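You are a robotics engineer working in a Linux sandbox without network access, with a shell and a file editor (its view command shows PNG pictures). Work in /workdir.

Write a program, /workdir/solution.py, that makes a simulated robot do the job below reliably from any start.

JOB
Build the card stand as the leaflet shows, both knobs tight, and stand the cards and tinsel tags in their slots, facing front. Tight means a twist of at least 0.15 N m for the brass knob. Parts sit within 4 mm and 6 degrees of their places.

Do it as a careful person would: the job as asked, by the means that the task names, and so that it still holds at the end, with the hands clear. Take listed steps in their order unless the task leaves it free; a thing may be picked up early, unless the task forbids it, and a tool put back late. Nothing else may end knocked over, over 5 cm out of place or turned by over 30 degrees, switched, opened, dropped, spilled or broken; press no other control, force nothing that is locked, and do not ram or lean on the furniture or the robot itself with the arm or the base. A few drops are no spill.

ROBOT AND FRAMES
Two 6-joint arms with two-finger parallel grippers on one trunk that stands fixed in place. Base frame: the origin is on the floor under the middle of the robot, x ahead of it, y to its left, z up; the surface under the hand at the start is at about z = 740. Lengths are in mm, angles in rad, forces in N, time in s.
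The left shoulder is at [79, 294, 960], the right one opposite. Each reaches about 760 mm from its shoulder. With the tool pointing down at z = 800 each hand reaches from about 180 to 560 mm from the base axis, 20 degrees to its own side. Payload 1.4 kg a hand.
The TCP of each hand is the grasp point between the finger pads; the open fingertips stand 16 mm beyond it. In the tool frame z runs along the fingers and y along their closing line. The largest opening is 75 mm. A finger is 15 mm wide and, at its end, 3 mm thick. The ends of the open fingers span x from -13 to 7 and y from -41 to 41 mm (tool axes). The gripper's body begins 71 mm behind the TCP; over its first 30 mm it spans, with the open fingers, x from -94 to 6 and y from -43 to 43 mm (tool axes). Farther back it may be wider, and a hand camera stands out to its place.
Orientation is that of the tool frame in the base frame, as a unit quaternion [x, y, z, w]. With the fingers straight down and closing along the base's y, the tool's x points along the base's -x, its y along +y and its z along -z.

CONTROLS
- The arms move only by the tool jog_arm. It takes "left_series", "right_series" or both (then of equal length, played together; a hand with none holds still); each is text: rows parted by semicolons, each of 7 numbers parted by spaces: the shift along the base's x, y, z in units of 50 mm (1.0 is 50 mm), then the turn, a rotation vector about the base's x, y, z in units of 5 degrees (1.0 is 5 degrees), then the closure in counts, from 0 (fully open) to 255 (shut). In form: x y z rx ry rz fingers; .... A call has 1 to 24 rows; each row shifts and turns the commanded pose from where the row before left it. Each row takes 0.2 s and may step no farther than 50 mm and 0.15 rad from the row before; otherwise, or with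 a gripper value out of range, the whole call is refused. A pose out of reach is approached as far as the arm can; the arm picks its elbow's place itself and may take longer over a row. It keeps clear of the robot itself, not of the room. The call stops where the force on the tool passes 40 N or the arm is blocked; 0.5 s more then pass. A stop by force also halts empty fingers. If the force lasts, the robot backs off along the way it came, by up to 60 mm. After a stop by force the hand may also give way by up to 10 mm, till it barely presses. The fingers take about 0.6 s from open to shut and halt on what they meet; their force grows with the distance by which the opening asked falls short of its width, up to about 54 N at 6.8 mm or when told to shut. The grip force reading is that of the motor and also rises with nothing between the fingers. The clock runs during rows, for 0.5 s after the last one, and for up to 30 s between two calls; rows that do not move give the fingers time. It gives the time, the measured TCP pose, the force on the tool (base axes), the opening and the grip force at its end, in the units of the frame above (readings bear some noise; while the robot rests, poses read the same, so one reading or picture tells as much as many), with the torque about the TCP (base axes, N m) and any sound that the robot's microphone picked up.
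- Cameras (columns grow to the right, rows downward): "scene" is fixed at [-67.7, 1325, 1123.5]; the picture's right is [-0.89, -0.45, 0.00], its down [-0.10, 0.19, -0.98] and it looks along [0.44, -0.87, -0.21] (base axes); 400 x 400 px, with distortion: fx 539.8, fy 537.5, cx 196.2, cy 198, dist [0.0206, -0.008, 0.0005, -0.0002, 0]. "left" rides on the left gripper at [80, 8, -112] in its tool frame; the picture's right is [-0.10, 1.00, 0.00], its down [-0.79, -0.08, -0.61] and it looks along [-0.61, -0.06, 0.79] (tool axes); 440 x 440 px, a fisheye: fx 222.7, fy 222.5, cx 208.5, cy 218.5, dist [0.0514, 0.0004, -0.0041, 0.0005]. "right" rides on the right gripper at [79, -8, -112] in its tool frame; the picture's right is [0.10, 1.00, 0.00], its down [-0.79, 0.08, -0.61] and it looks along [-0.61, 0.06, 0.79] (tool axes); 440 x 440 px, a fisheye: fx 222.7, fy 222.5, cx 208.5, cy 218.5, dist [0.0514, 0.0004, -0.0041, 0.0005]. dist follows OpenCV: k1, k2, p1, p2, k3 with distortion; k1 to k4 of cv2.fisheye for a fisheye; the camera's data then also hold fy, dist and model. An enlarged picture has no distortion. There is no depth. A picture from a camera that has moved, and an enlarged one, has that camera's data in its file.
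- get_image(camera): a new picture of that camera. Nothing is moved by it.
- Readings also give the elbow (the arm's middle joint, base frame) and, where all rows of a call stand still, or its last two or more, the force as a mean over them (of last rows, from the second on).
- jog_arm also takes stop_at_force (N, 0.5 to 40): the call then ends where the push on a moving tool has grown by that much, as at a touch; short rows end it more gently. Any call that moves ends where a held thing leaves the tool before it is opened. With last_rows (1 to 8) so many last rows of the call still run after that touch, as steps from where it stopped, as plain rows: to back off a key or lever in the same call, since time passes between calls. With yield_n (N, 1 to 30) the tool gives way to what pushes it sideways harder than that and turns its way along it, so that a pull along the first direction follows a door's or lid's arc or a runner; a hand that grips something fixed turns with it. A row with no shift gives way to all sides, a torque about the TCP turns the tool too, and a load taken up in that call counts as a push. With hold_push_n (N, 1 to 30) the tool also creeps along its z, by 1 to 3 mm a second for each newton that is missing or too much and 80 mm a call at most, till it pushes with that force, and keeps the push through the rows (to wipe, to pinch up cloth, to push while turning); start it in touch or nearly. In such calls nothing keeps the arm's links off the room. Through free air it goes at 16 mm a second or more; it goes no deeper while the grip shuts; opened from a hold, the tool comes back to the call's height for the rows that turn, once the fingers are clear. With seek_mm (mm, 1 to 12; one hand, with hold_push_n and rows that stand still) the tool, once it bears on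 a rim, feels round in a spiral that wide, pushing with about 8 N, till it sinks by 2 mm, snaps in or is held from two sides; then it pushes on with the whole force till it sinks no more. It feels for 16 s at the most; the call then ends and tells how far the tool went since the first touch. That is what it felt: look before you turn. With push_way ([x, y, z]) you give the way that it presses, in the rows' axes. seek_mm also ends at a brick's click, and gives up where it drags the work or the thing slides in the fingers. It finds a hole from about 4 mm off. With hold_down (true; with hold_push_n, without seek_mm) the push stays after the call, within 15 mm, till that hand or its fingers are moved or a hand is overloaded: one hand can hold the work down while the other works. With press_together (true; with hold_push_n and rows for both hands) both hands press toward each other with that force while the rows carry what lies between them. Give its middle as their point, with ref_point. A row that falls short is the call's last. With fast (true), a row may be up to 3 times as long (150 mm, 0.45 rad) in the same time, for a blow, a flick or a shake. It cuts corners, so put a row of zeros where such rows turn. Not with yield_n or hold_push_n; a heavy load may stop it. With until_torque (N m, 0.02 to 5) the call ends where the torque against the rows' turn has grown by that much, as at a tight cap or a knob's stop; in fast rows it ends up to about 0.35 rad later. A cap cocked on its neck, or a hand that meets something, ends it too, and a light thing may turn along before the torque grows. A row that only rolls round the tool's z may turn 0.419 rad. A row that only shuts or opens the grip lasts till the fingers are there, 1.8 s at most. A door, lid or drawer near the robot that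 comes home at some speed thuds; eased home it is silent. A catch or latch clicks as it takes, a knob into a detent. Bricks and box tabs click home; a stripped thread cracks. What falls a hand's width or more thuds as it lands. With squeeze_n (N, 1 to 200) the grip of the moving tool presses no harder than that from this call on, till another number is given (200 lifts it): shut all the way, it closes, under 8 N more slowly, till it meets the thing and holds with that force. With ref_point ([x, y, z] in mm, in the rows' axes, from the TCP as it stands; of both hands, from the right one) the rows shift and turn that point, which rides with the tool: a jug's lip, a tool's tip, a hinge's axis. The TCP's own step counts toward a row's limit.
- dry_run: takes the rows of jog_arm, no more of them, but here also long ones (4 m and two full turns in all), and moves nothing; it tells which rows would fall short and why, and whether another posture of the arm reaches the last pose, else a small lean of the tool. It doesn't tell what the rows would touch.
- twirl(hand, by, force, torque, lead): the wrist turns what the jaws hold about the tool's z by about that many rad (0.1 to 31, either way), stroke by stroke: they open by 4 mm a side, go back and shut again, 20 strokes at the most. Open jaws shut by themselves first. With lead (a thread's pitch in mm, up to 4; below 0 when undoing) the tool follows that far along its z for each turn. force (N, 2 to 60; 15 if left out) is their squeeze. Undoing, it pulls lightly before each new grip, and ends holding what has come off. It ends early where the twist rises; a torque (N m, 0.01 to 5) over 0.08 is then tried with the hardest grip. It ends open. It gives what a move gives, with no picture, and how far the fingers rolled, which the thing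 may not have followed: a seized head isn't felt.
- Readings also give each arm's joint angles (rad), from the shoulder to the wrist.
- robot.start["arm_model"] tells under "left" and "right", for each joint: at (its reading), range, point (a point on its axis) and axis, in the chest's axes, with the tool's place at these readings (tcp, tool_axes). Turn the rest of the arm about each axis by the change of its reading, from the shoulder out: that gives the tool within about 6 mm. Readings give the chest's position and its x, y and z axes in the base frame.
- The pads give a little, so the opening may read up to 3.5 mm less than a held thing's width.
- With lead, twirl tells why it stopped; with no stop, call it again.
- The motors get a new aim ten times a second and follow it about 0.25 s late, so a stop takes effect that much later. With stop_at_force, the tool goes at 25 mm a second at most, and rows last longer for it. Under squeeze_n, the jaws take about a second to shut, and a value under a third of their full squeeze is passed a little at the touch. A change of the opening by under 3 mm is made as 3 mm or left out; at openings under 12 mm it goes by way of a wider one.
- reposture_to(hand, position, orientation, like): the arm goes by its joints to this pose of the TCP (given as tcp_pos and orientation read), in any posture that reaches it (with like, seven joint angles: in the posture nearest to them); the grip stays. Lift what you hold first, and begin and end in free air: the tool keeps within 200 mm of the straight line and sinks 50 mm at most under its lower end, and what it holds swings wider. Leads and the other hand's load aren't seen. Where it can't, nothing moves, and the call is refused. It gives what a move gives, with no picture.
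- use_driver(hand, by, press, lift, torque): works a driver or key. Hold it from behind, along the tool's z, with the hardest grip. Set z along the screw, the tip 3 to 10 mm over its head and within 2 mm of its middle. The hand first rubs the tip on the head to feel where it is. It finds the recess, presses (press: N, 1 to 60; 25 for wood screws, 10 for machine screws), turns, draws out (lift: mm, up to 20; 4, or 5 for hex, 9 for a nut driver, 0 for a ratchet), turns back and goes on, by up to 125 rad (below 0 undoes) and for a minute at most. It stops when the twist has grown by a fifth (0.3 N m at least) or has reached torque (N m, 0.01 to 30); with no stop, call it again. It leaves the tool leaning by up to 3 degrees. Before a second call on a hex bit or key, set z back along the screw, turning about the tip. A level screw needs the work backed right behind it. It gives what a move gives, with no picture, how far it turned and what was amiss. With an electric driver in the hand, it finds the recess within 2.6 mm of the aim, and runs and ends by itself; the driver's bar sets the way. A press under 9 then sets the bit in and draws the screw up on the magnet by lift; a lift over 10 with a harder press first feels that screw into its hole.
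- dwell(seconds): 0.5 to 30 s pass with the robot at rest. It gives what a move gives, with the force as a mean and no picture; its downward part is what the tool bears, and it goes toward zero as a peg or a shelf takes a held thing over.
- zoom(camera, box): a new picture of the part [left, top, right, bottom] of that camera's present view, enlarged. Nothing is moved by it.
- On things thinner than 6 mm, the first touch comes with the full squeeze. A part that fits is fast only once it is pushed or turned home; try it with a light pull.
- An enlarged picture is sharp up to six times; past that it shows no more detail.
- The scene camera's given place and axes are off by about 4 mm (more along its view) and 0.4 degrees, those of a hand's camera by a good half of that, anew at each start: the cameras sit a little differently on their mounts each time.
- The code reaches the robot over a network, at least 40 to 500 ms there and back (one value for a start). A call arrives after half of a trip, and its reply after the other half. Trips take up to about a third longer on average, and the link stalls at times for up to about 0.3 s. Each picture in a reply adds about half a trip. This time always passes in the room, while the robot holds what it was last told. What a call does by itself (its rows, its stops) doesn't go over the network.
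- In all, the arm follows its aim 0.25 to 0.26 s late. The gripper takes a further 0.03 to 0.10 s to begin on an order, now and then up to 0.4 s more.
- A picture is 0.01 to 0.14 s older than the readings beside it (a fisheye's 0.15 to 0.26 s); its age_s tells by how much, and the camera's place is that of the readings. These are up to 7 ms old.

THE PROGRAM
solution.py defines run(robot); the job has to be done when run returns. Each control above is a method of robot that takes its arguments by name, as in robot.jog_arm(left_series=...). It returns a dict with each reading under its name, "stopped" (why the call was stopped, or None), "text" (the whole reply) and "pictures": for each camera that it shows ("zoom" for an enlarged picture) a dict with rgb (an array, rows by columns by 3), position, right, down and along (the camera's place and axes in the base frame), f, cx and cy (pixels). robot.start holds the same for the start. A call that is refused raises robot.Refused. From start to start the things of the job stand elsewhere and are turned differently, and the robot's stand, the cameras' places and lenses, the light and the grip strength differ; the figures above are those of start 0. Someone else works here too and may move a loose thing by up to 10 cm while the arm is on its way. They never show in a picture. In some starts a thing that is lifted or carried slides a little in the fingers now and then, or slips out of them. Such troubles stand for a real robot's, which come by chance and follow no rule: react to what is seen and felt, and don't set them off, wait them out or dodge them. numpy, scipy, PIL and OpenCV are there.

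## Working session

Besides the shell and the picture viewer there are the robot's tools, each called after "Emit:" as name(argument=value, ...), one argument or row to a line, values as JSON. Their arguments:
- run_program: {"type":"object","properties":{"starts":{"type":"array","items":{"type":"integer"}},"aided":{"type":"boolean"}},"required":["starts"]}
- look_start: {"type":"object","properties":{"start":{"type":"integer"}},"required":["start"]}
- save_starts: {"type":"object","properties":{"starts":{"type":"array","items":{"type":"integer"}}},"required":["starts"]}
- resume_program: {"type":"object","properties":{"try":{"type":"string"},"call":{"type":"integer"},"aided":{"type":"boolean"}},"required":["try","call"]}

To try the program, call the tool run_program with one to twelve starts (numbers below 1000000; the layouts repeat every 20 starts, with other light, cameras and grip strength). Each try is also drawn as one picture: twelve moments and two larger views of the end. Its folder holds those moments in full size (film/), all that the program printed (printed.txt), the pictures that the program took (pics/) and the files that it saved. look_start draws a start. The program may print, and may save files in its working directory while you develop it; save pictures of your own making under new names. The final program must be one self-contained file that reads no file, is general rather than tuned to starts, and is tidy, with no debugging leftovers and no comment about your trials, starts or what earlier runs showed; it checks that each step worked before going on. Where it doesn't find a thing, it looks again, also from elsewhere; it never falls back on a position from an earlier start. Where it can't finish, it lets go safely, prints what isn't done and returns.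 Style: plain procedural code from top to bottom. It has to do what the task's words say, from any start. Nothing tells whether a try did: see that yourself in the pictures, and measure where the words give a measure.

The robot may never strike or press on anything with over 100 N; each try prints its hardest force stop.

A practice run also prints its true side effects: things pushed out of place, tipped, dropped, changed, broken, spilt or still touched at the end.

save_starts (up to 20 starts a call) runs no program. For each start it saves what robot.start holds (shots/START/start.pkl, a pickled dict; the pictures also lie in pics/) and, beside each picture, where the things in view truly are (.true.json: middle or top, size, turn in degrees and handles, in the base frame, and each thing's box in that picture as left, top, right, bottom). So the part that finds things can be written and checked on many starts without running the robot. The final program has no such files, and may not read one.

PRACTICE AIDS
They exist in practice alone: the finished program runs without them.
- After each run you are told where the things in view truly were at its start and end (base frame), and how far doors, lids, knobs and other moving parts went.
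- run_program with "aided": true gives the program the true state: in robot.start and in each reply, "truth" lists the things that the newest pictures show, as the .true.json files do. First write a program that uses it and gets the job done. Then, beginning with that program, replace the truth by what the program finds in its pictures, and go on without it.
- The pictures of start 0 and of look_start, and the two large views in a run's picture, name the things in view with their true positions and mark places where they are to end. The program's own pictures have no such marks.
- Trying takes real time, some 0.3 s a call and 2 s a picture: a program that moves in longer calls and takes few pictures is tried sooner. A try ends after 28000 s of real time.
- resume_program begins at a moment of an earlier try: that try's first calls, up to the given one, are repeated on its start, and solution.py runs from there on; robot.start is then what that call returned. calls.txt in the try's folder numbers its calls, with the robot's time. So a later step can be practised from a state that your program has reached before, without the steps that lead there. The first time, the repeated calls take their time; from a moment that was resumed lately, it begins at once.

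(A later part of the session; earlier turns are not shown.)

```bash
cd /workdir/dev; ls; wc -l p*.py
```

```text
cards.py
crop.py
devlib.py
dg.sh
dv.py
e1.py
ed.py
er.py
harness.py
jumps.py
k1.py
k2.py
k3.py
k4.py
k5.py
k6.py
kn.py
kp.py
lg.py
lk.py
mk.py
mont.py
near.py
old
p1_math.py
p2_vision.py
p3_models.py
p4_world.py
p5_motion.py
p6_look.py
p7_grips.py
p8_job.py
p9_run.py
reg.py
st.py
t.py
t1.py
t2.py
t3.py
t4.py
t5.py
t6.py
t7.py
t8.py
tt.py
why.py
x1.py
x2.py
x3.py
x4.py
x5.py
x6.py
x7.py
x8.py
x9.py
   154 p1_math.py
   307 p2_vision.py
   101 p3_models.py
   190 p4_world.py
   280 p5_motion.py
   332 p6_look.py
   276 p7_grips.py
   614 p8_job.py
    50 p9_run.py
  2304 total
```

```bash
cd /workdir/dev; cat p8_job.py
```

```text
# ---------------------------------------------------------------- taking hold and letting go

def look(camera, names, points):
    """Measures these things in one picture. Gives their fits."""
    pic = take_picture(camera, points)
    return [measure(camera, pic, name) for name in names]


def pinch(hand, goal, back, width, within=2):
    """Brings the open hand, which stands off from a pose, to that pose and shuts it on something so wide.
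    Gives how far from the pose it was."""
    settle(hand, goal @ back, PAD, goal[:3, 2], (6,) * 3, 2)
    settle(hand, goal, PAD, goal[:3, 2], (within,) * 3, 3, straight(hand, goal, goal @ back))
    off = pose_step(inv(goal) @ pose_of(hand))
    if np.linalg.norm(off[:3]) > 6:
        raise Trouble("the %s hand does not get to its grip" % hand)
    set_opening(hand, 0)
    if not width - 4.5 < now.reply[hand + "_width"] < width + 4:
        raise Trouble("the %s hand did not shut on what it should" % hand)
    return off


def release(hand, opening, back):
    """Takes the strain off the arm, opens the fingers and draws the hand back."""
    send({hand: aims_along(hand, [joints_now(hand)])[-1:]})
    set_opening(hand, opening)
    follow(hand, straight(hand, pose_of(hand) @ back), 0.4)


def close_on(hand, name, grip, askew=0):
    arm, opening = now.arms[hand], now.arms[hand].opening
    try:
        off = pinch(hand, pose_of(name) @ turn_z(askew) @ grip.pose, grip.back, grip.width)
    except Trouble:
        release(hand, opening, grip.back)
        raise
    held = grip.pose @ step_pose(off * (1, 0, 1, 0, 1, 0))
    turn = adjoint(held @ PAD)
    doubt = np.diag(np.linalg.solve(turn, np.linalg.solve(turn, relation(name, hand)[2]).T)) * (2, 0, 2, 0, 2, 0)
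    put(name, hand, inv(held), turn @ (spread((1.5, 0.4, 1.5), (0.7, 1.5, 0.7)) + np.diag(doubt)) @ turn.T)
    arm.held, arm.width = name, grip.width


def pick_up(name, places):
    def seen():
        pic = take_picture(hand, corners_of(name), 30)
        if thing.parent:
            measure(hand, pic, thing.parent, whole=True)
        return measure(hand, pic, name)

    thing = now.things[name]
    if thing.parent is None:
        refind(name)
    pick = choose_pick(name, places)
    hand, ready = pick.hand, pick.tool @ pick.grip.back
    relabel(name, pick.twin)
    now.arms[hand].opening = pick.opening
    travel(hand, joints_for(hand, ready)[0])
    fit = seen()
    if fit.weight < 3:                       # it is hidden from here
        go_and_view(hand, [name], corners_of(name), False)
        fit = seen()
        travel(hand, joints_for(hand, ready)[0])
    if not fit.good:
        raise Trouble("the %s is not where it was" % name)
    close_on(hand, name, pick.grip, pick.askew)
    follow(hand, straight(hand, shift(0, 0, 35) @ pose_of(hand)), 0.35)
    return hand


def let_go(hand, parent):
    arm, back = now.arms[hand], present_grip(hand).back
    attach(arm.held, parent)
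    arm.held = None
    release(hand, arm.width + 12, back)


def hand_over(hand, grip, meeting):
    taker, name = other(hand), now.arms[hand].held
    travel(hand, meeting)
    now.arms[taker].opening = grip.width + 20
    travel(taker, joints_for(taker, pose_of(name) @ grip.pose @ grip.back)[0], alone=True)
    fits = [look(camera, [name], corners_of(name))[0] for camera in (hand, taker)]
    if not any(fit.good for fit in fits):
        raise Trouble("the %s is not seen in the hand" % name)
    back = present_grip(hand).back
    close_on(taker, name, grip)
    now.arms[hand].held = None
    set_opening(hand, now.arms[hand].width + 16)
    follow(hand, straight(hand, pose_of(hand) @ back), 0.4)
    return taker


def set_down(hand):
    """Lays the held part on a free spot of the table, as flat as the grip allows."""
    name, (model, held), room = now.arms[hand].held, load_of(hand), fixtures(furniture=now.furniture[1:])
    rests, spots = ways_to_lie(now.things[name].kind), []
    for k in range(12000):
        x, y, yaw, tilt = now.rng.uniform((max(240, now.table_front + 20), -500, -180, -90), (560, 500, 180, 90))
        pose = shift(x, y, 0) @ turn_z(yaw) @ turn_y(tilt * (k % 4 == 0)) @ rests[now.rng.integers(len(rests))]
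        low = blocks_of([(model, pose), (hand_model(40), pose @ inv(held))])[:, 6:, 2].min()
        pose = shift(0, 0, TABLE_Z + 1 - low) @ pose
        spots.append((apply(pose, (model["low"] + model["high"]) / 2)[2] - 5 * pose[2, 2] + np.hypot(x - 320, y) / 100, pose @ inv(held)))
    for _, tool in sorted(spots, key=lambda spot: spot[0]):
        (q, margin), (over, over_margin) = joints_for(hand, tool), joints_for(hand, shift(0, 0, 30) @ tool)
        if min(margin, over_margin) > 0.1 and clearance(hand, q, 50, room, None, (model, held)) > 16:
            travel(hand, over)
            loosen(name, play_of(name))
            look(hand, [name], corners_of(name))
            settle(hand, tool, PAD, -UP, (4, 4, 2), 2, straight(hand, tool))
            let_go(hand, None)
            return loosen(name, spread(5, 5))
    raise Trouble("no free spot for the " + name)


# ---------------------------------------------------------------- sliding the base and the rack within reach

def slide(name, grips, width, slack, goals, lift=0):
    """Takes a thing that stands on the table in these grips ({hand: the tool's pose in it}) and slides it to each goal,
    with the held end raised by so many mm."""
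    back = shift(0, 0, -40)
    for hand, grip in grips.items():
        now.arms[hand].opening = width + slack
        travel(hand, joints_for(hand, pose_of(name) @ grip @ back)[0], alone=len(grips) > 1 and hand == HANDS[1])
        if not measure(hand, take_picture(hand), name, whole=True).good:
            raise Trouble("the %s is not where it was" % name)
    start, lags = pose_of(name), {hand: np.zeros(3) for hand in grips}
    try:
        for hand, grip in grips.items():
            pinch(hand, start @ grip, back, width, slack / 5)
        for goal in goals:
            step, push = pose_step(inv(start) @ goal), 3.5 * unit((goal - start)[:3, 3] + lift / 2 * UP)
            poses = [shift(0, 0, lift) @ start @ step_pose(step * part) for part in np.linspace(0, 1, 3 + int(np.linalg.norm(step[:3]) / 6))[1:]]
            lags = {hand: lags[hand] * UP for hand in grips}
            for _ in range(4):
                aims = {hand: [] for hand in grips}
                for (hand, grip), T in product(grips.items(), poses):
                    q = joints_for(hand, T @ grip)[0]
                    aims[hand].append(aim_at(hand, q, give(hand, q, (T @ grip @ PAD)[:3, 3], lags[hand], push)))
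                if send(aims, stop_at_force=25):
                    raise Trouble("the %s does not slide" % name)
                short = {hand: ((poses[-1] @ grip - pose_of(hand)) @ PAD)[:3, 3] * (1, 1, lift > 0) for hand, grip in grips.items()}
                say("     short", short, now.reply[hand + "_width"], now.reply[hand + "_contact_force"])
                if all(np.linalg.norm(way * (1, 1, 2)) < 5 for way in short.values()):
                    break
                lags, poses = {hand: lags[hand] + np.clip(short[hand], -20, 20) for hand in grips}, poses[-1:] * 3
            start = goal
    finally:
        hand = next(iter(grips))
        put(name, None, shift(*(pose_of(hand) @ inv(grips[hand]) - start)[:2, 3], 0) @ start, spread((8, 8, 2), (0.3, 0.3, 2)))
        for hand in grips:
            release(hand, width + slack, back)
    refind(name)


def stops_for_base():
    """The values of x to slide the base to, so that the hands reach the top bar. The post tray in front of it
    is moved along only where that is needed, and by 3 cm at the most."""
    touch = apply(pose_of("post tray"), [(41, -162, 0), (41, 106, 0)])[:, 0] + 85
    x = max(455, min(touch.max() + 16, 480), touch.mean() - 16)
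    return [x - 16, x] if x < touch.max() + 10 else [x]


def draw_base(stops):
    """Slides the base toward the robot by its two sockets."""
    _, y, z = pose_of("base")[:3, 3]
    grips = {hand: shift(65, 148 * SIDE[hand], 44) @ tool_pose((0, 0, 0), 0, 45) @ inv(PAD) for hand in HANDS}
    turn = turn_z(np.interp(stops[-1], (475, 500), (0, 4)) * np.sign(-10 - y))      # this eases the wrist at the top bar
    slide("base", grips, 32, 26, [shift(x, y, z) @ turn for x in stops])
    if len(stops) > 1:
        refind("post tray")


def slide_rack(goal, lift=0):
    """Slides the rack by the wall between the two slots that held the sides. A lift comes first."""
    way = (goal - pose_of("rack"))[:2, 3]
    if np.linalg.norm(way) > 15:
        goals = [shift(*-way, 0) @ goal, goal] if lift else [goal]
        slide("rack", {"right": shift(40, 38, 19) @ tool_pose((0, 0, 0), -90) @ inv(PAD)}, 70, 5, goals, lift)


# ---------------------------------------------------------------- setting a part into its seat

SWAY = {"side": spread(0.3, (0.05, 1.2, 0.1)), "post": spread(0.2, (0.6, 0.6, 0.1)), "bar": spread((2, 2, 0.2), (0.1, 0.7, 0.5))}


def glide(hand, step, pivot, poses, sweep, push=(0, 0, 0), twist=0.0, period=6):
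    """Leads a pose that rides on the held part through these poses over its seat, pushing (N), while the wrist
    sweeps it to and fro in turning directions (mm across and along) and twists it (N mm)."""
    seat, tool, path, extras = seat_of(step) @ step.aside, inv(now.things[step.name].pose @ pivot), [], []
    for k, pose in enumerate(poses):
        phase, fade = 2 * np.pi * (k + 1) / period, min(1, (len(poses) - 1 - k) / 3)
        way = np.array([np.sin(phase), np.sin(0.75 * phase), 0]) * (*sweep, 0) * fade
        force = step.push + (push - step.push) * min(1, (k + 1) / 4)
        path.append(joints_for(hand, seat @ pose @ tool)[0])
        extras.append(give(hand, path[-1], (seat @ pose)[:3, 3], seat[:3, :3] @ way, seat[:3, :3] @ force, twist * np.sin(0.6 * phase) * fade))
    step.push = np.array(push)
    creep(hand, path, extras)
    say("     glide ", pretty(pose_step(inv(seat_of(step)) @ pose_of(step.name) @ pivot)), np.array(end_heights(step)), now.reply[hand + "_contact_force"])


def ramp(start, end, count):
    """Poses from one (y, z, tilt) to another."""
    return [shift(0, y, z) @ turn_x(tilt) for y, z, tilt in np.linspace(start, end, count + 1)[1:]]


def lower(hand, step, top, bottom, rows, sweep, **options):
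    """Lowers the upright part between two heights over its seat. Gives the height of its higher end."""
    glide(hand, step, np.eye(4), ramp((0, top, 0), (0, bottom, 0), rows), sweep, **options)
    return end_heights(step).max()


def end_offsets(step):
    """How far the two ends of a part's foot are from their places."""
    return apply(inv(seat_of(step)) @ pose_of(step.name), ends_of(step.name)) - ends_of(step.name)


def end_heights(step):
    return end_offsets(step)[:, 2]


def is_seated(step, height=2.8):
    off = off_seat(step)
    say("   seated?", step.name, pretty(off), end_heights(step))
    return np.all((end_offsets(step) < (4, 6, height)) & (end_offsets(step) > (-4, -6, -7))) and np.linalg.norm(off[3:]) < 6 * DEG


def hover(hand, step, pivot, pose, recheck, within):
    """Brings a pose that rides on the held part to rest at a pose over its seat, by the cameras."""
    def goal():
        point = now.things[step.name].pose @ pivot
        return seat_of(step) @ step.aside @ pose @ inv(point), point

    step.push = np.zeros(3)
    settle(hand, *goal(), -UP, (4, 4, 3), 2)
    recheck()
    if np.any(np.abs(miss(hand, *goal())[:3]) > within) or np.linalg.norm(miss(hand, *goal())[3:]) > 0.6 * DEG:
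        settle(hand, *goal(), -UP, within, 3)


def slot_in(hand, step, recheck):
    """Dips one corner of a flat part into its slot, slides it to the slot's end, and rights the part."""
    half, rim = MODELS[now.things[step.name].kind]["high"][1], step.depth
    end = np.sign(apply(inv(seat_of(step)), arm_chain(hand, joints_now(hand))[1][4])[1])
    corner, tilt, inset, wall = shift(0, end * half, 0), -end * min(4.5, np.degrees(5 / half)), end * (half - 4), end * (half + 1.5)
    hover(hand, step, corner, shift(0, inset, rim + 4) @ turn_x(tilt), recheck, (1.2, 2, 1.5))
    glide(hand, step, corner, ramp((inset, rim + 3, tilt), (inset, rim - 7.5, tilt), 23), (5, 1))
    if end_heights(step).min() > rim - 2.5:
        return False
    for push, deep in ((0.7, rim - 8.5), (1.5, rim - 9.5)):
        poses = ramp((inset, deep + 1, tilt), (wall, deep, tilt), 6) + ramp((wall, deep, tilt), (wall, deep, 0), 12)
        glide(hand, step, corner, poses, (2.5, 1), (0, end * push, 0), period=4)
        if end_heights(step).max() < rim - 2.5:
            lower(hand, step, deep, -1.5, 8, (2.5, 2), period=4)
            return True
        if end * off_seat(step)[1] > 5:
            step.sink += 2.5
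            break
    return False


def lay_in(hand, step, recheck):
    """Lowers a rail into the notches of the sides, feeling to and fro for them."""
    rim = step.depth
    hover(hand, step, np.eye(4), shift(0, 0, rim + 4), recheck, (1, 0.9, 2.5))
    glide(hand, step, np.eye(4), ramp((0, rim + 3, 0), (0, 10, 0), 6) + ramp((0, 10, 0), (0, 2, 0), 16), (4.5, 1), twist=90)
    if end_heights(step).max() > 8.5:
        return False
    if end_heights(step).max() > 3.5:        # its own notches are not yet over the sides, which sway along with it
        lower(hand, step, 5, 1, 24, (2, 10))
    return lower(hand, step, 1, -3, 8, (2.5, 4), period=4) < 5.5


def stand_in(hand, step, recheck):
    """Dips one corner of a post into its socket, presses it into the socket's corner, and rights the post.
    The corner is one away from the wrist: only that way can a slanted hand push without lifting the foot."""
    rim, tool, room = step.depth, inv(now.things[step.name].pose), fixtures()
    wrist = unit(apply(inv(seat_of(step)), arm_chain(hand, joints_now(hand))[1][4]))[:2]

    def lean(way, part=1.0):
        return turn_x(-8 * part * way[1]) @ turn_y(8 * part * way[0])

    def merit(way):
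        q, margin = joints_for(hand, seat_of(step) @ shift(0, 0, rim) @ lean(way) @ tool)
        return min(100 * margin, 2 * clearance(hand, q, 14, room), 10) - 5 * way @ wrist + now.rng.random()

    def poses(start, end, count):
        return [shift(*way * out, z) @ lean(way, part) for out, z, part in np.linspace(start, end, count + 1)[1:]]

    way = max(np.array(list(product((-1, 1), (-1, 1)))), key=merit)
    corner = shift(*7 * way, 0)
    hover(hand, step, corner, shift(*2.5 * way, rim + 3) @ lean(way), recheck, (1.2, 1.2, 2))
    glide(hand, step, corner, poses((2, rim + 2, 1), (1.5, rim - 3.5, 1), 8), (0, 0), (0, 0, -0.3))
    glide(hand, step, corner, poses((2, rim - 3.5, 1), (8, rim - 6, 1), 12), (2, 2), (*0.65 * way, -1.2), period=4)
    if np.abs(end_offsets(step).mean(0)[:2]).max() > 7:
        step.sink += 4
        return False
    glide(hand, step, corner, poses((8, rim - 6, 1), (7, rim - 13, -0.1), 18), (1.5, 1.5), (*0.45 * way, -1.2), 40, 4)
    if end_heights(step).max() > rim - 7.5 or np.abs(end_offsets(step).mean(0)[:2]).max() > 8:
< truncated lines 302-315 >
...nd, step, stay=True):
    """Brings the held part over its seat and measures both, with the other hand's camera from as many places as it takes.
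    Gives a function that measures them again."""
    name, watcher, thing = step.name, other(hand), now.things[step.name]
    supports = [n for n, _ in step.supports]
    travel(hand, joints_for(hand, seat_of(step) @ shift(0, 0, step.depth + 22) @ inv(thing.pose))[0])
    (half, top), low = MODELS[thing.kind]["high"][1:], -40 if thing.kind == "knob" else -10
    wide, near = (apply(seat_of(step), list(product((-15, 15), (-half - 12, half + 12), (low, step.depth + 25 + up))))
                  for up in (top, min(top, 50)))
    busy = [seat_of(step) @ turn_z(angle) @ inv(thing.pose) @ shift(0, 0, -back)
            for angle in ((20, -35, -90) if thing.kind == "knob" else (0,)) for back in (0, 45)]

    def recheck(points=near):
        fits = np.array([[fit.good for fit in look(camera, supports + [name], points)] for camera in (hand, watcher)])
        if not fits[:, -1].any():
            raise Trouble("the %s is not seen" % name)
        if not fits[:, :-1].any():
            raise Trouble("the place for the %s is not seen" % name)

    let_sway(step)
    go_and_view(watcher, [name] + supports, wide, stay, busy)
    recheck(wide)
    for _ in range(2):
        say("   doubt", doubt_about([name] + supports))
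        if doubt_about([name] + supports) > 0.8:
            go_and_view(watcher, [name] + supports, near, busy=busy)
            look(watcher, supports + [name], near)
    return recheck


def let_sway(step):
    """The sides and posts have play in the base, so they and the bar may have moved at any touch."""
    for name, _ in step.supports:
        if now.things[name].kind in SWAY:
            loosen(name, SWAY[now.things[name].kind])


def spiral(k):
    """The k-th of some small shifts that spread evenly round the origin."""
    return turn_z(137.5 * k) @ shift(0.55 * np.sqrt(k), 0, 0) @ turn_z(-137.5 * k)


def insert(hand, step):
    name, kind = step.name, now.things[step.name].kind
    way_in = lay_in if kind.endswith("rail") else {"post": stand_in, "bar": thread_on}.get(kind, slot_in)
    for attempt in range(6):
        if attempt % 3 == 0:
            step.sink = 0
            recheck = come_over(hand, step, attempt == 0)
        step.aside = spiral(attempt)
        down = way_in(hand, step, recheck)
        loosen(name, play_of(name) / 4)
        if down:
            recheck()
            if is_seated(step, 3.3 if way_in is lay_in else step.depth / 2):
                break
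        lower(hand, step, end_heights(step).min(), step.depth + 12, 12, (2, 2), period=4)
        let_sway(step)
    else:
        raise Trouble("the %s does not go in" % name)
    step.sink = 0
    let_go(hand, carrier_of(step))
    loosen(name, play_of(name))
    if not sits_right(step, other(hand)):
        raise Trouble("the %s does not sit right" % name)


def sits_right(step, hand):
    """Tells whether this hand's camera, from where it is or from other places, shows a part in its seat, and takes that in."""
    name, supports = step.name, [n for n, _ in step.supports]
    tilt = (0.3, 0.3, 2) if now.things[name].kind == "post" else (0.2 if len(supports) > 1 else 1.5, 3, 2)
    for attempt in range(3):
        if attempt:
            go_and_view(hand, [name] + supports, corners_of(name), False)
        if look(hand, supports + [name], corners_of(name))[-1].good and is_seated(step):
            correct(relation(name, now.things[name].parent)[1], -off_seat(step), np.linalg.inv(spread((0.7, 0.7, 0.3), tilt)))
            return True
        loosen(name, play_of(name))
    return False


# ---------------------------------------------------------------- screwing a knob on
# The top bar is too high for a hand that points straight down, so the slanted hand circles round the stud.

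LEAST_TWIST, FIRM_TWIST = 0.3, 0.42       # as read, with about 0.08 N m of the joints' friction


def round_stud(step, grip, angle, height):
    """The tool's pose in a grip on a knob that is turned so far and stands so high over its seat."""
    return seat_of(step) @ shift(0, 0, height) @ turn_z(angle) @ grip


def stroke_range(hand, step, grip):
    """The angles between which the hand can circle."""
    room, ends = fixtures([step.name, "bar", "post 0", "post 1"]), []
    for way in (5, -5):
        angle = 0
        while abs(angle) < 90:
            q, margin = joints_for(hand, round_stud(step, grip, angle + way, 0))
            if min(margin, joints_for(hand, round_stud(step, grip, angle + way, step.depth))[1]) < 0.1 or clearance(hand, q, 44, room) < 8:
                break
            angle += way
        ends.append(angle)
    return ends


def circle(hand, step, grip, start, end, height, push=0.0):
    """Takes the hand round the stud, pressing down (N). Gives the twist that it then bears against a clockwise turn (N m)."""
    parts = np.interp(np.linspace(0, 1, 3 + int(abs(end - start) / 8))[1:], (0, 0.1, 0.85, 1), (0, 0.06, 0.92, 1))
    path = [joints_for(hand, round_stud(step, grip, start + part * (end - start), height))[0] for part in parts]
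    creep(hand, path, [give(hand, q, seat_of(step)[:3, 3] + 15 * UP, np.zeros(3), -push * UP) for q in path])
    strain = (arm_joints(hand, now.arms[hand].aim)[0] + now.arms[hand].sag - read_joints(hand)) * STIFFNESS / 1000
    T = inv(seat_of(step)) @ pose_of(hand) @ inv(grip)
    say("     circle %.0f" % end, T[:3, 3], "ang %.1f" % heading(T), "j6 %.2f" % strain[5], now.reply[hand + "_wrist_torque"][2], now.reply[hand + "_width"], now.reply["text"].split("sound")[-1][:60] if "sound" in now.reply["text"] else "")
    return now.reply[hand + "_wrist_torque"][2]


def round_knob(step):
    return apply(seat_of(step), list(product((-25, 25), (-40, 40), (-40, 45))))


def knob_gap(step, lifts=(0,)):
    """How far the knob is seen to stand over the bar, whose end it may have lifted by one of these heights.
    A picture tells little of the depth, so the knob is taken to be where the line of sight passes nearest to the stud."""
    gaps, hole, thing = [], step.supports[0][1], now.things["bar"]
    rest, far_end = thing.pose, shift(0, -hole[1, 3], 0)
    for camera in HANDS:
        pic, fits = take_picture(camera, round_knob(step)), []
        knob = fit_thing(camera, pic, step.name, extra=spread((2, 2, 3), 2))
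        for lift in lifts:
            thing.pose = rest @ far_end @ turn_x(lift / (2 * hole[1, 3]) / DEG) @ inv(far_end)
            fits.append(fit_thing(camera, pic, "bar", extra=spread((2, 2, 3), 0.8)))
        thing.pose, bar = rest, max(fits, key=lambda fit: fit.merit)
        off = (inv(bar.pose) @ knob.pose - hole)[:3, 3]
        sight = unit((inv(bar.pose) @ (knob.pose - pose_of(camera + " camera")))[:3, 3])
        if knob.good and bar.good and knob.weight > 5 and abs(sight[2]) < 0.8:
            gaps.append(off[2] - sight[2] * (off[:2] @ sight[:2]) / (sight[:2] @ sight[:2]))
        say("     gap", camera[0], off, sight[2].round(1), ["m%.2f w%.0f" % (fit.matched, fit.weight) for fit in (knob, bar)], np.array(gaps))
    return np.nan if not gaps else np.mean(gaps) if np.ptp(gaps) < 4 else max(gaps)


def leave_knob(hand, step, angle, height):
    """Opens the fingers, circles back to where the wrist has room, and draws the hand off."""
    send({hand: aims_along(hand, [joints_now(hand)])[-1:]}, squeeze_n=200)
    set_opening(hand, 44)
    circle(hand, step, step.grip, angle, 0, height)
    follow(hand, straight(hand, pose_of(hand) @ shift(0, 0, -45)), 0.4)


def start_thread(hand, step):
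    """Sets the held knob on its stud and turns it, till a light pull shows that the thread has caught."""
    name, rim = step.name, step.depth
    for attempt in range(9):
        if attempt % 3 == 0:
            recheck = come_over(hand, step, attempt == 0)
        step.aside = spiral(attempt)
        hover(hand, step, np.eye(4), shift(0, 0, rim + 6), recheck, (0.8, 0.8, 2))
        if lower(hand, step, rim + 5, rim - 2.5, 9, (0, 0)) > rim - 1:       # it stands on the stud's tip: feel round
            lower(hand, step, rim - 2.5, rim - 2.5, 24, (5, 5), push=-0.8 * UP)
        grip = inv(now.things[name].pose)
        step.hand, step.grip = hand, shift(0, 0, 14.5) @ frame(grip[:3, :3]) @ inv(PAD)
        last = stroke_range(hand, step, grip)[1]
        circle(hand, step, grip, 0, last, rim - 2, 2)
        loosen(name, play_of(name) / 8)
        for height in (rim + 8, rim + 13):
            circle(hand, step, grip, last, last, height)
            gap = knob_gap(step, (0, 5, 10, 15))
            if abs(gap - rim - 1.5) > 2:
                break
        if gap < rim + 1.5:
            circle(hand, step, grip, last, last, rim - 2)
            put(name, "bar", step.supports[0][1] @ shift(0, 0, rim - 2), spread((1, 1, 1.5), 2))
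            now.arms[hand].held = None
            return leave_knob(hand, step, last, rim - 2)
        follow(hand, straight(hand, shift(0, 0, 10) @ pose_of(hand)), 0.3)
        circle(hand, step, grip, last, 0, rim + 17)
        let_sway(step)
    raise Trouble("the %s does not catch the thread" % name)


def tighten(step):
    """Screws the knob down stroke by stroke in a light grip. Once it bears on the bar, the hardest grip turns it
    in short steps till the twist is well over the one asked for."""
    name, hand, grip = step.name, step.hand, step.grip
    first, last = stroke_range(hand, step, grip)
    say("range", first, last, grip[:3, 2])
    now.arms[hand].opening, angle, twist, gap = 44, 0, 0.0, step.depth
    travel(hand, joints_for(hand, round_stud(step, grip, 0, 1) @ shift(0, 0, -45))[0])
    busy = [round_stud(step, grip, angle, 1) @ shift(0, 0, -back) for angle in np.linspace(first, last, 3) for back in (0, 45)]
    let_sway(step)
    go_and_view(other(hand), [name, "bar"], round_knob(step), busy=busy)
    for camera in (other(hand), hand):
        look(camera, ["bar", name], round_knob(step))
    settle(hand, round_stud(step, grip, 0, 1), PAD, grip[:3, 2], (2, 2, 2), 3, straight(hand, round_stud(step, grip, 0, 1)))
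    try:
        for stroke in range(45):
            set_opening(hand, 42)
            circle(hand, step, grip, angle, first, 1)
            angle = first
            if stroke % 3 == 0 or twist > 0.18:
                gap = np.nan_to_num(knob_gap(step), nan=gap - 0.5)
                now.things[name].pose[2, 3] = step.supports[0][1][2, 3] + np.clip(gap, 0, step.depth)
            goal, firm, twists = round_stud(step, grip, first, 1), twist > 0.18 or gap < 0.3, []
            if np.linalg.norm(miss(hand, goal, PAD)[:3]) > 2.5:
                settle(hand, goal, PAD, -UP, (2, 2, 2), 2)
            set_opening(hand, 0, squeeze_n=200 if firm else 15)
            if now.reply[hand + "_width"] < 18:
                raise Trouble("the %s is not on its stud" % name)
            for end in np.linspace(first, last, 12 if firm else 5 if gap < 1.8 else 2)[1:]:
                twists.append(circle(hand, step, grip, angle, end, 1, 1.5))
                angle, twist = end, np.median(twists[-3:]) if firm else twists[-1]
                if (len(twists) > 2 and twist > FIRM_TWIST) if firm else twist > 0.18:
                    break
            if firm and gap < 2.5 and twist > LEAST_TWIST:
                return
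        raise Trouble("the %s does not get tight" % name)
    finally:
        leave_knob(hand, step, angle, 1)


# ---------------------------------------------------------------- one step of the leaflet

def fit_part(step):
    name, thing = step.name, now.things[step.name]
    for leeway in (0, 2, 3.5):
        places = places_for(step, grips_of(thing.kind), leeway=leeway)
        if cheapest(places, fixtures([name]), [12], 2)[1:]:
            break
    for _ in range(6):
        hand = thing.parent if thing.parent in HANDS else pick_up(name, places)
        place, grip, meeting = choose_handover(hand, step, places)
        if place:
            relabel(name, inv(place.twin))
            return (start_thread if thing.kind == "knob" else insert)(hand, step)
        if grip:
            hand_over(hand, grip, meeting)
        elif not is_card(name):
            set_down(hand)
    raise Trouble("no way to place the " + name)


def do_step(step):
    step.sink = 0
    if now.things[step.name].kind == "knob":
        for k, y in enumerate((148, -148)):      # the posts sway with the bar now, and show best where its holes are
            put("post %d" % k, "bar", shift(0, y, -170), spread(0.1, 0.1))
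        if holder_of(step.name) != "base":
            fit_part(step)
        tighten(step)
    elif holder_of(step.name) != "base" or not (is_seated(step) or sits_right(step, HANDS[int(seat_of(step)[1, 3] < 0)])):
        fit_part(step)


def do_first_step(step, stops):
    """Draws the base near before the first side goes in. That takes both hands, so a held side goes back into the rack."""
    if pose_of("base")[0, 3] > stops[-1] + 12 and holder_of(step.name) != "base":
        if holder_of(step.name) in HANDS:
            insert(holder_of(step.name), make_step(step.name, [("rack", shift(0, 0, 6))], 14))
        draw_base(stops)
    do_step(step)


def confirm(step):
    """Looks at a part once more, and puts it back if it has left its seat."""
    if holder_of(step.name) not in HANDS:
        refind(step.name)
    do_step(step)


def take_stock(name):
    """After a trouble, finds the base again, and finds out whether a part is still in the hand, or else where it is."""
    hand, step = now.things[name].parent, now.steps.get(name)
    if hand in HANDS:
        loosen(name, play_of(name))
        if now.reply[hand + "_width"] < now.arms[hand].width - 4.5 or not look(hand, [name], corners_of(name))[0].good:
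            now.arms[hand].held, (x, y, _) = None, corners_of(name).mean(0)
            if np.linalg.norm(off_seat(step)[:3]) < 50:          # it may have stayed in its seat
                put(name, carrier_of(step), inv(pose_of(carrier_of(step))) @ seat_of(step) @ shift(0, 0, 3), spread((1, 2, 3), 2))
            else:
                put(name, None, shift(x, y, TABLE_Z) @ ways_to_lie(now.things[name].kind)[0], spread(30, 20))
    refind("base")
    if name != "base" and holder_of(name) not in HANDS:
        refind(name)


def try_to(action, name, *arguments):
    """Tells whether an action on a thing worked within a few attempts."""
    for attempt in range(8):
        now.whim = 2.5 * min(attempt, 3)     # a new attempt prefers other grips
        try:
            if attempt:
                now.meetings = {hand: [] for hand in HANDS}
                doubt_arms(0.03 * (attempt > 1))
                take_stock(name)
            action(*arguments)
            return True
        except Exception as trouble:
            print("%s: %s" % (name, trouble))
            say("TROUBLE", name, trouble if isinstance(trouble, Trouble) else traceback.format_exc())
    return False
```

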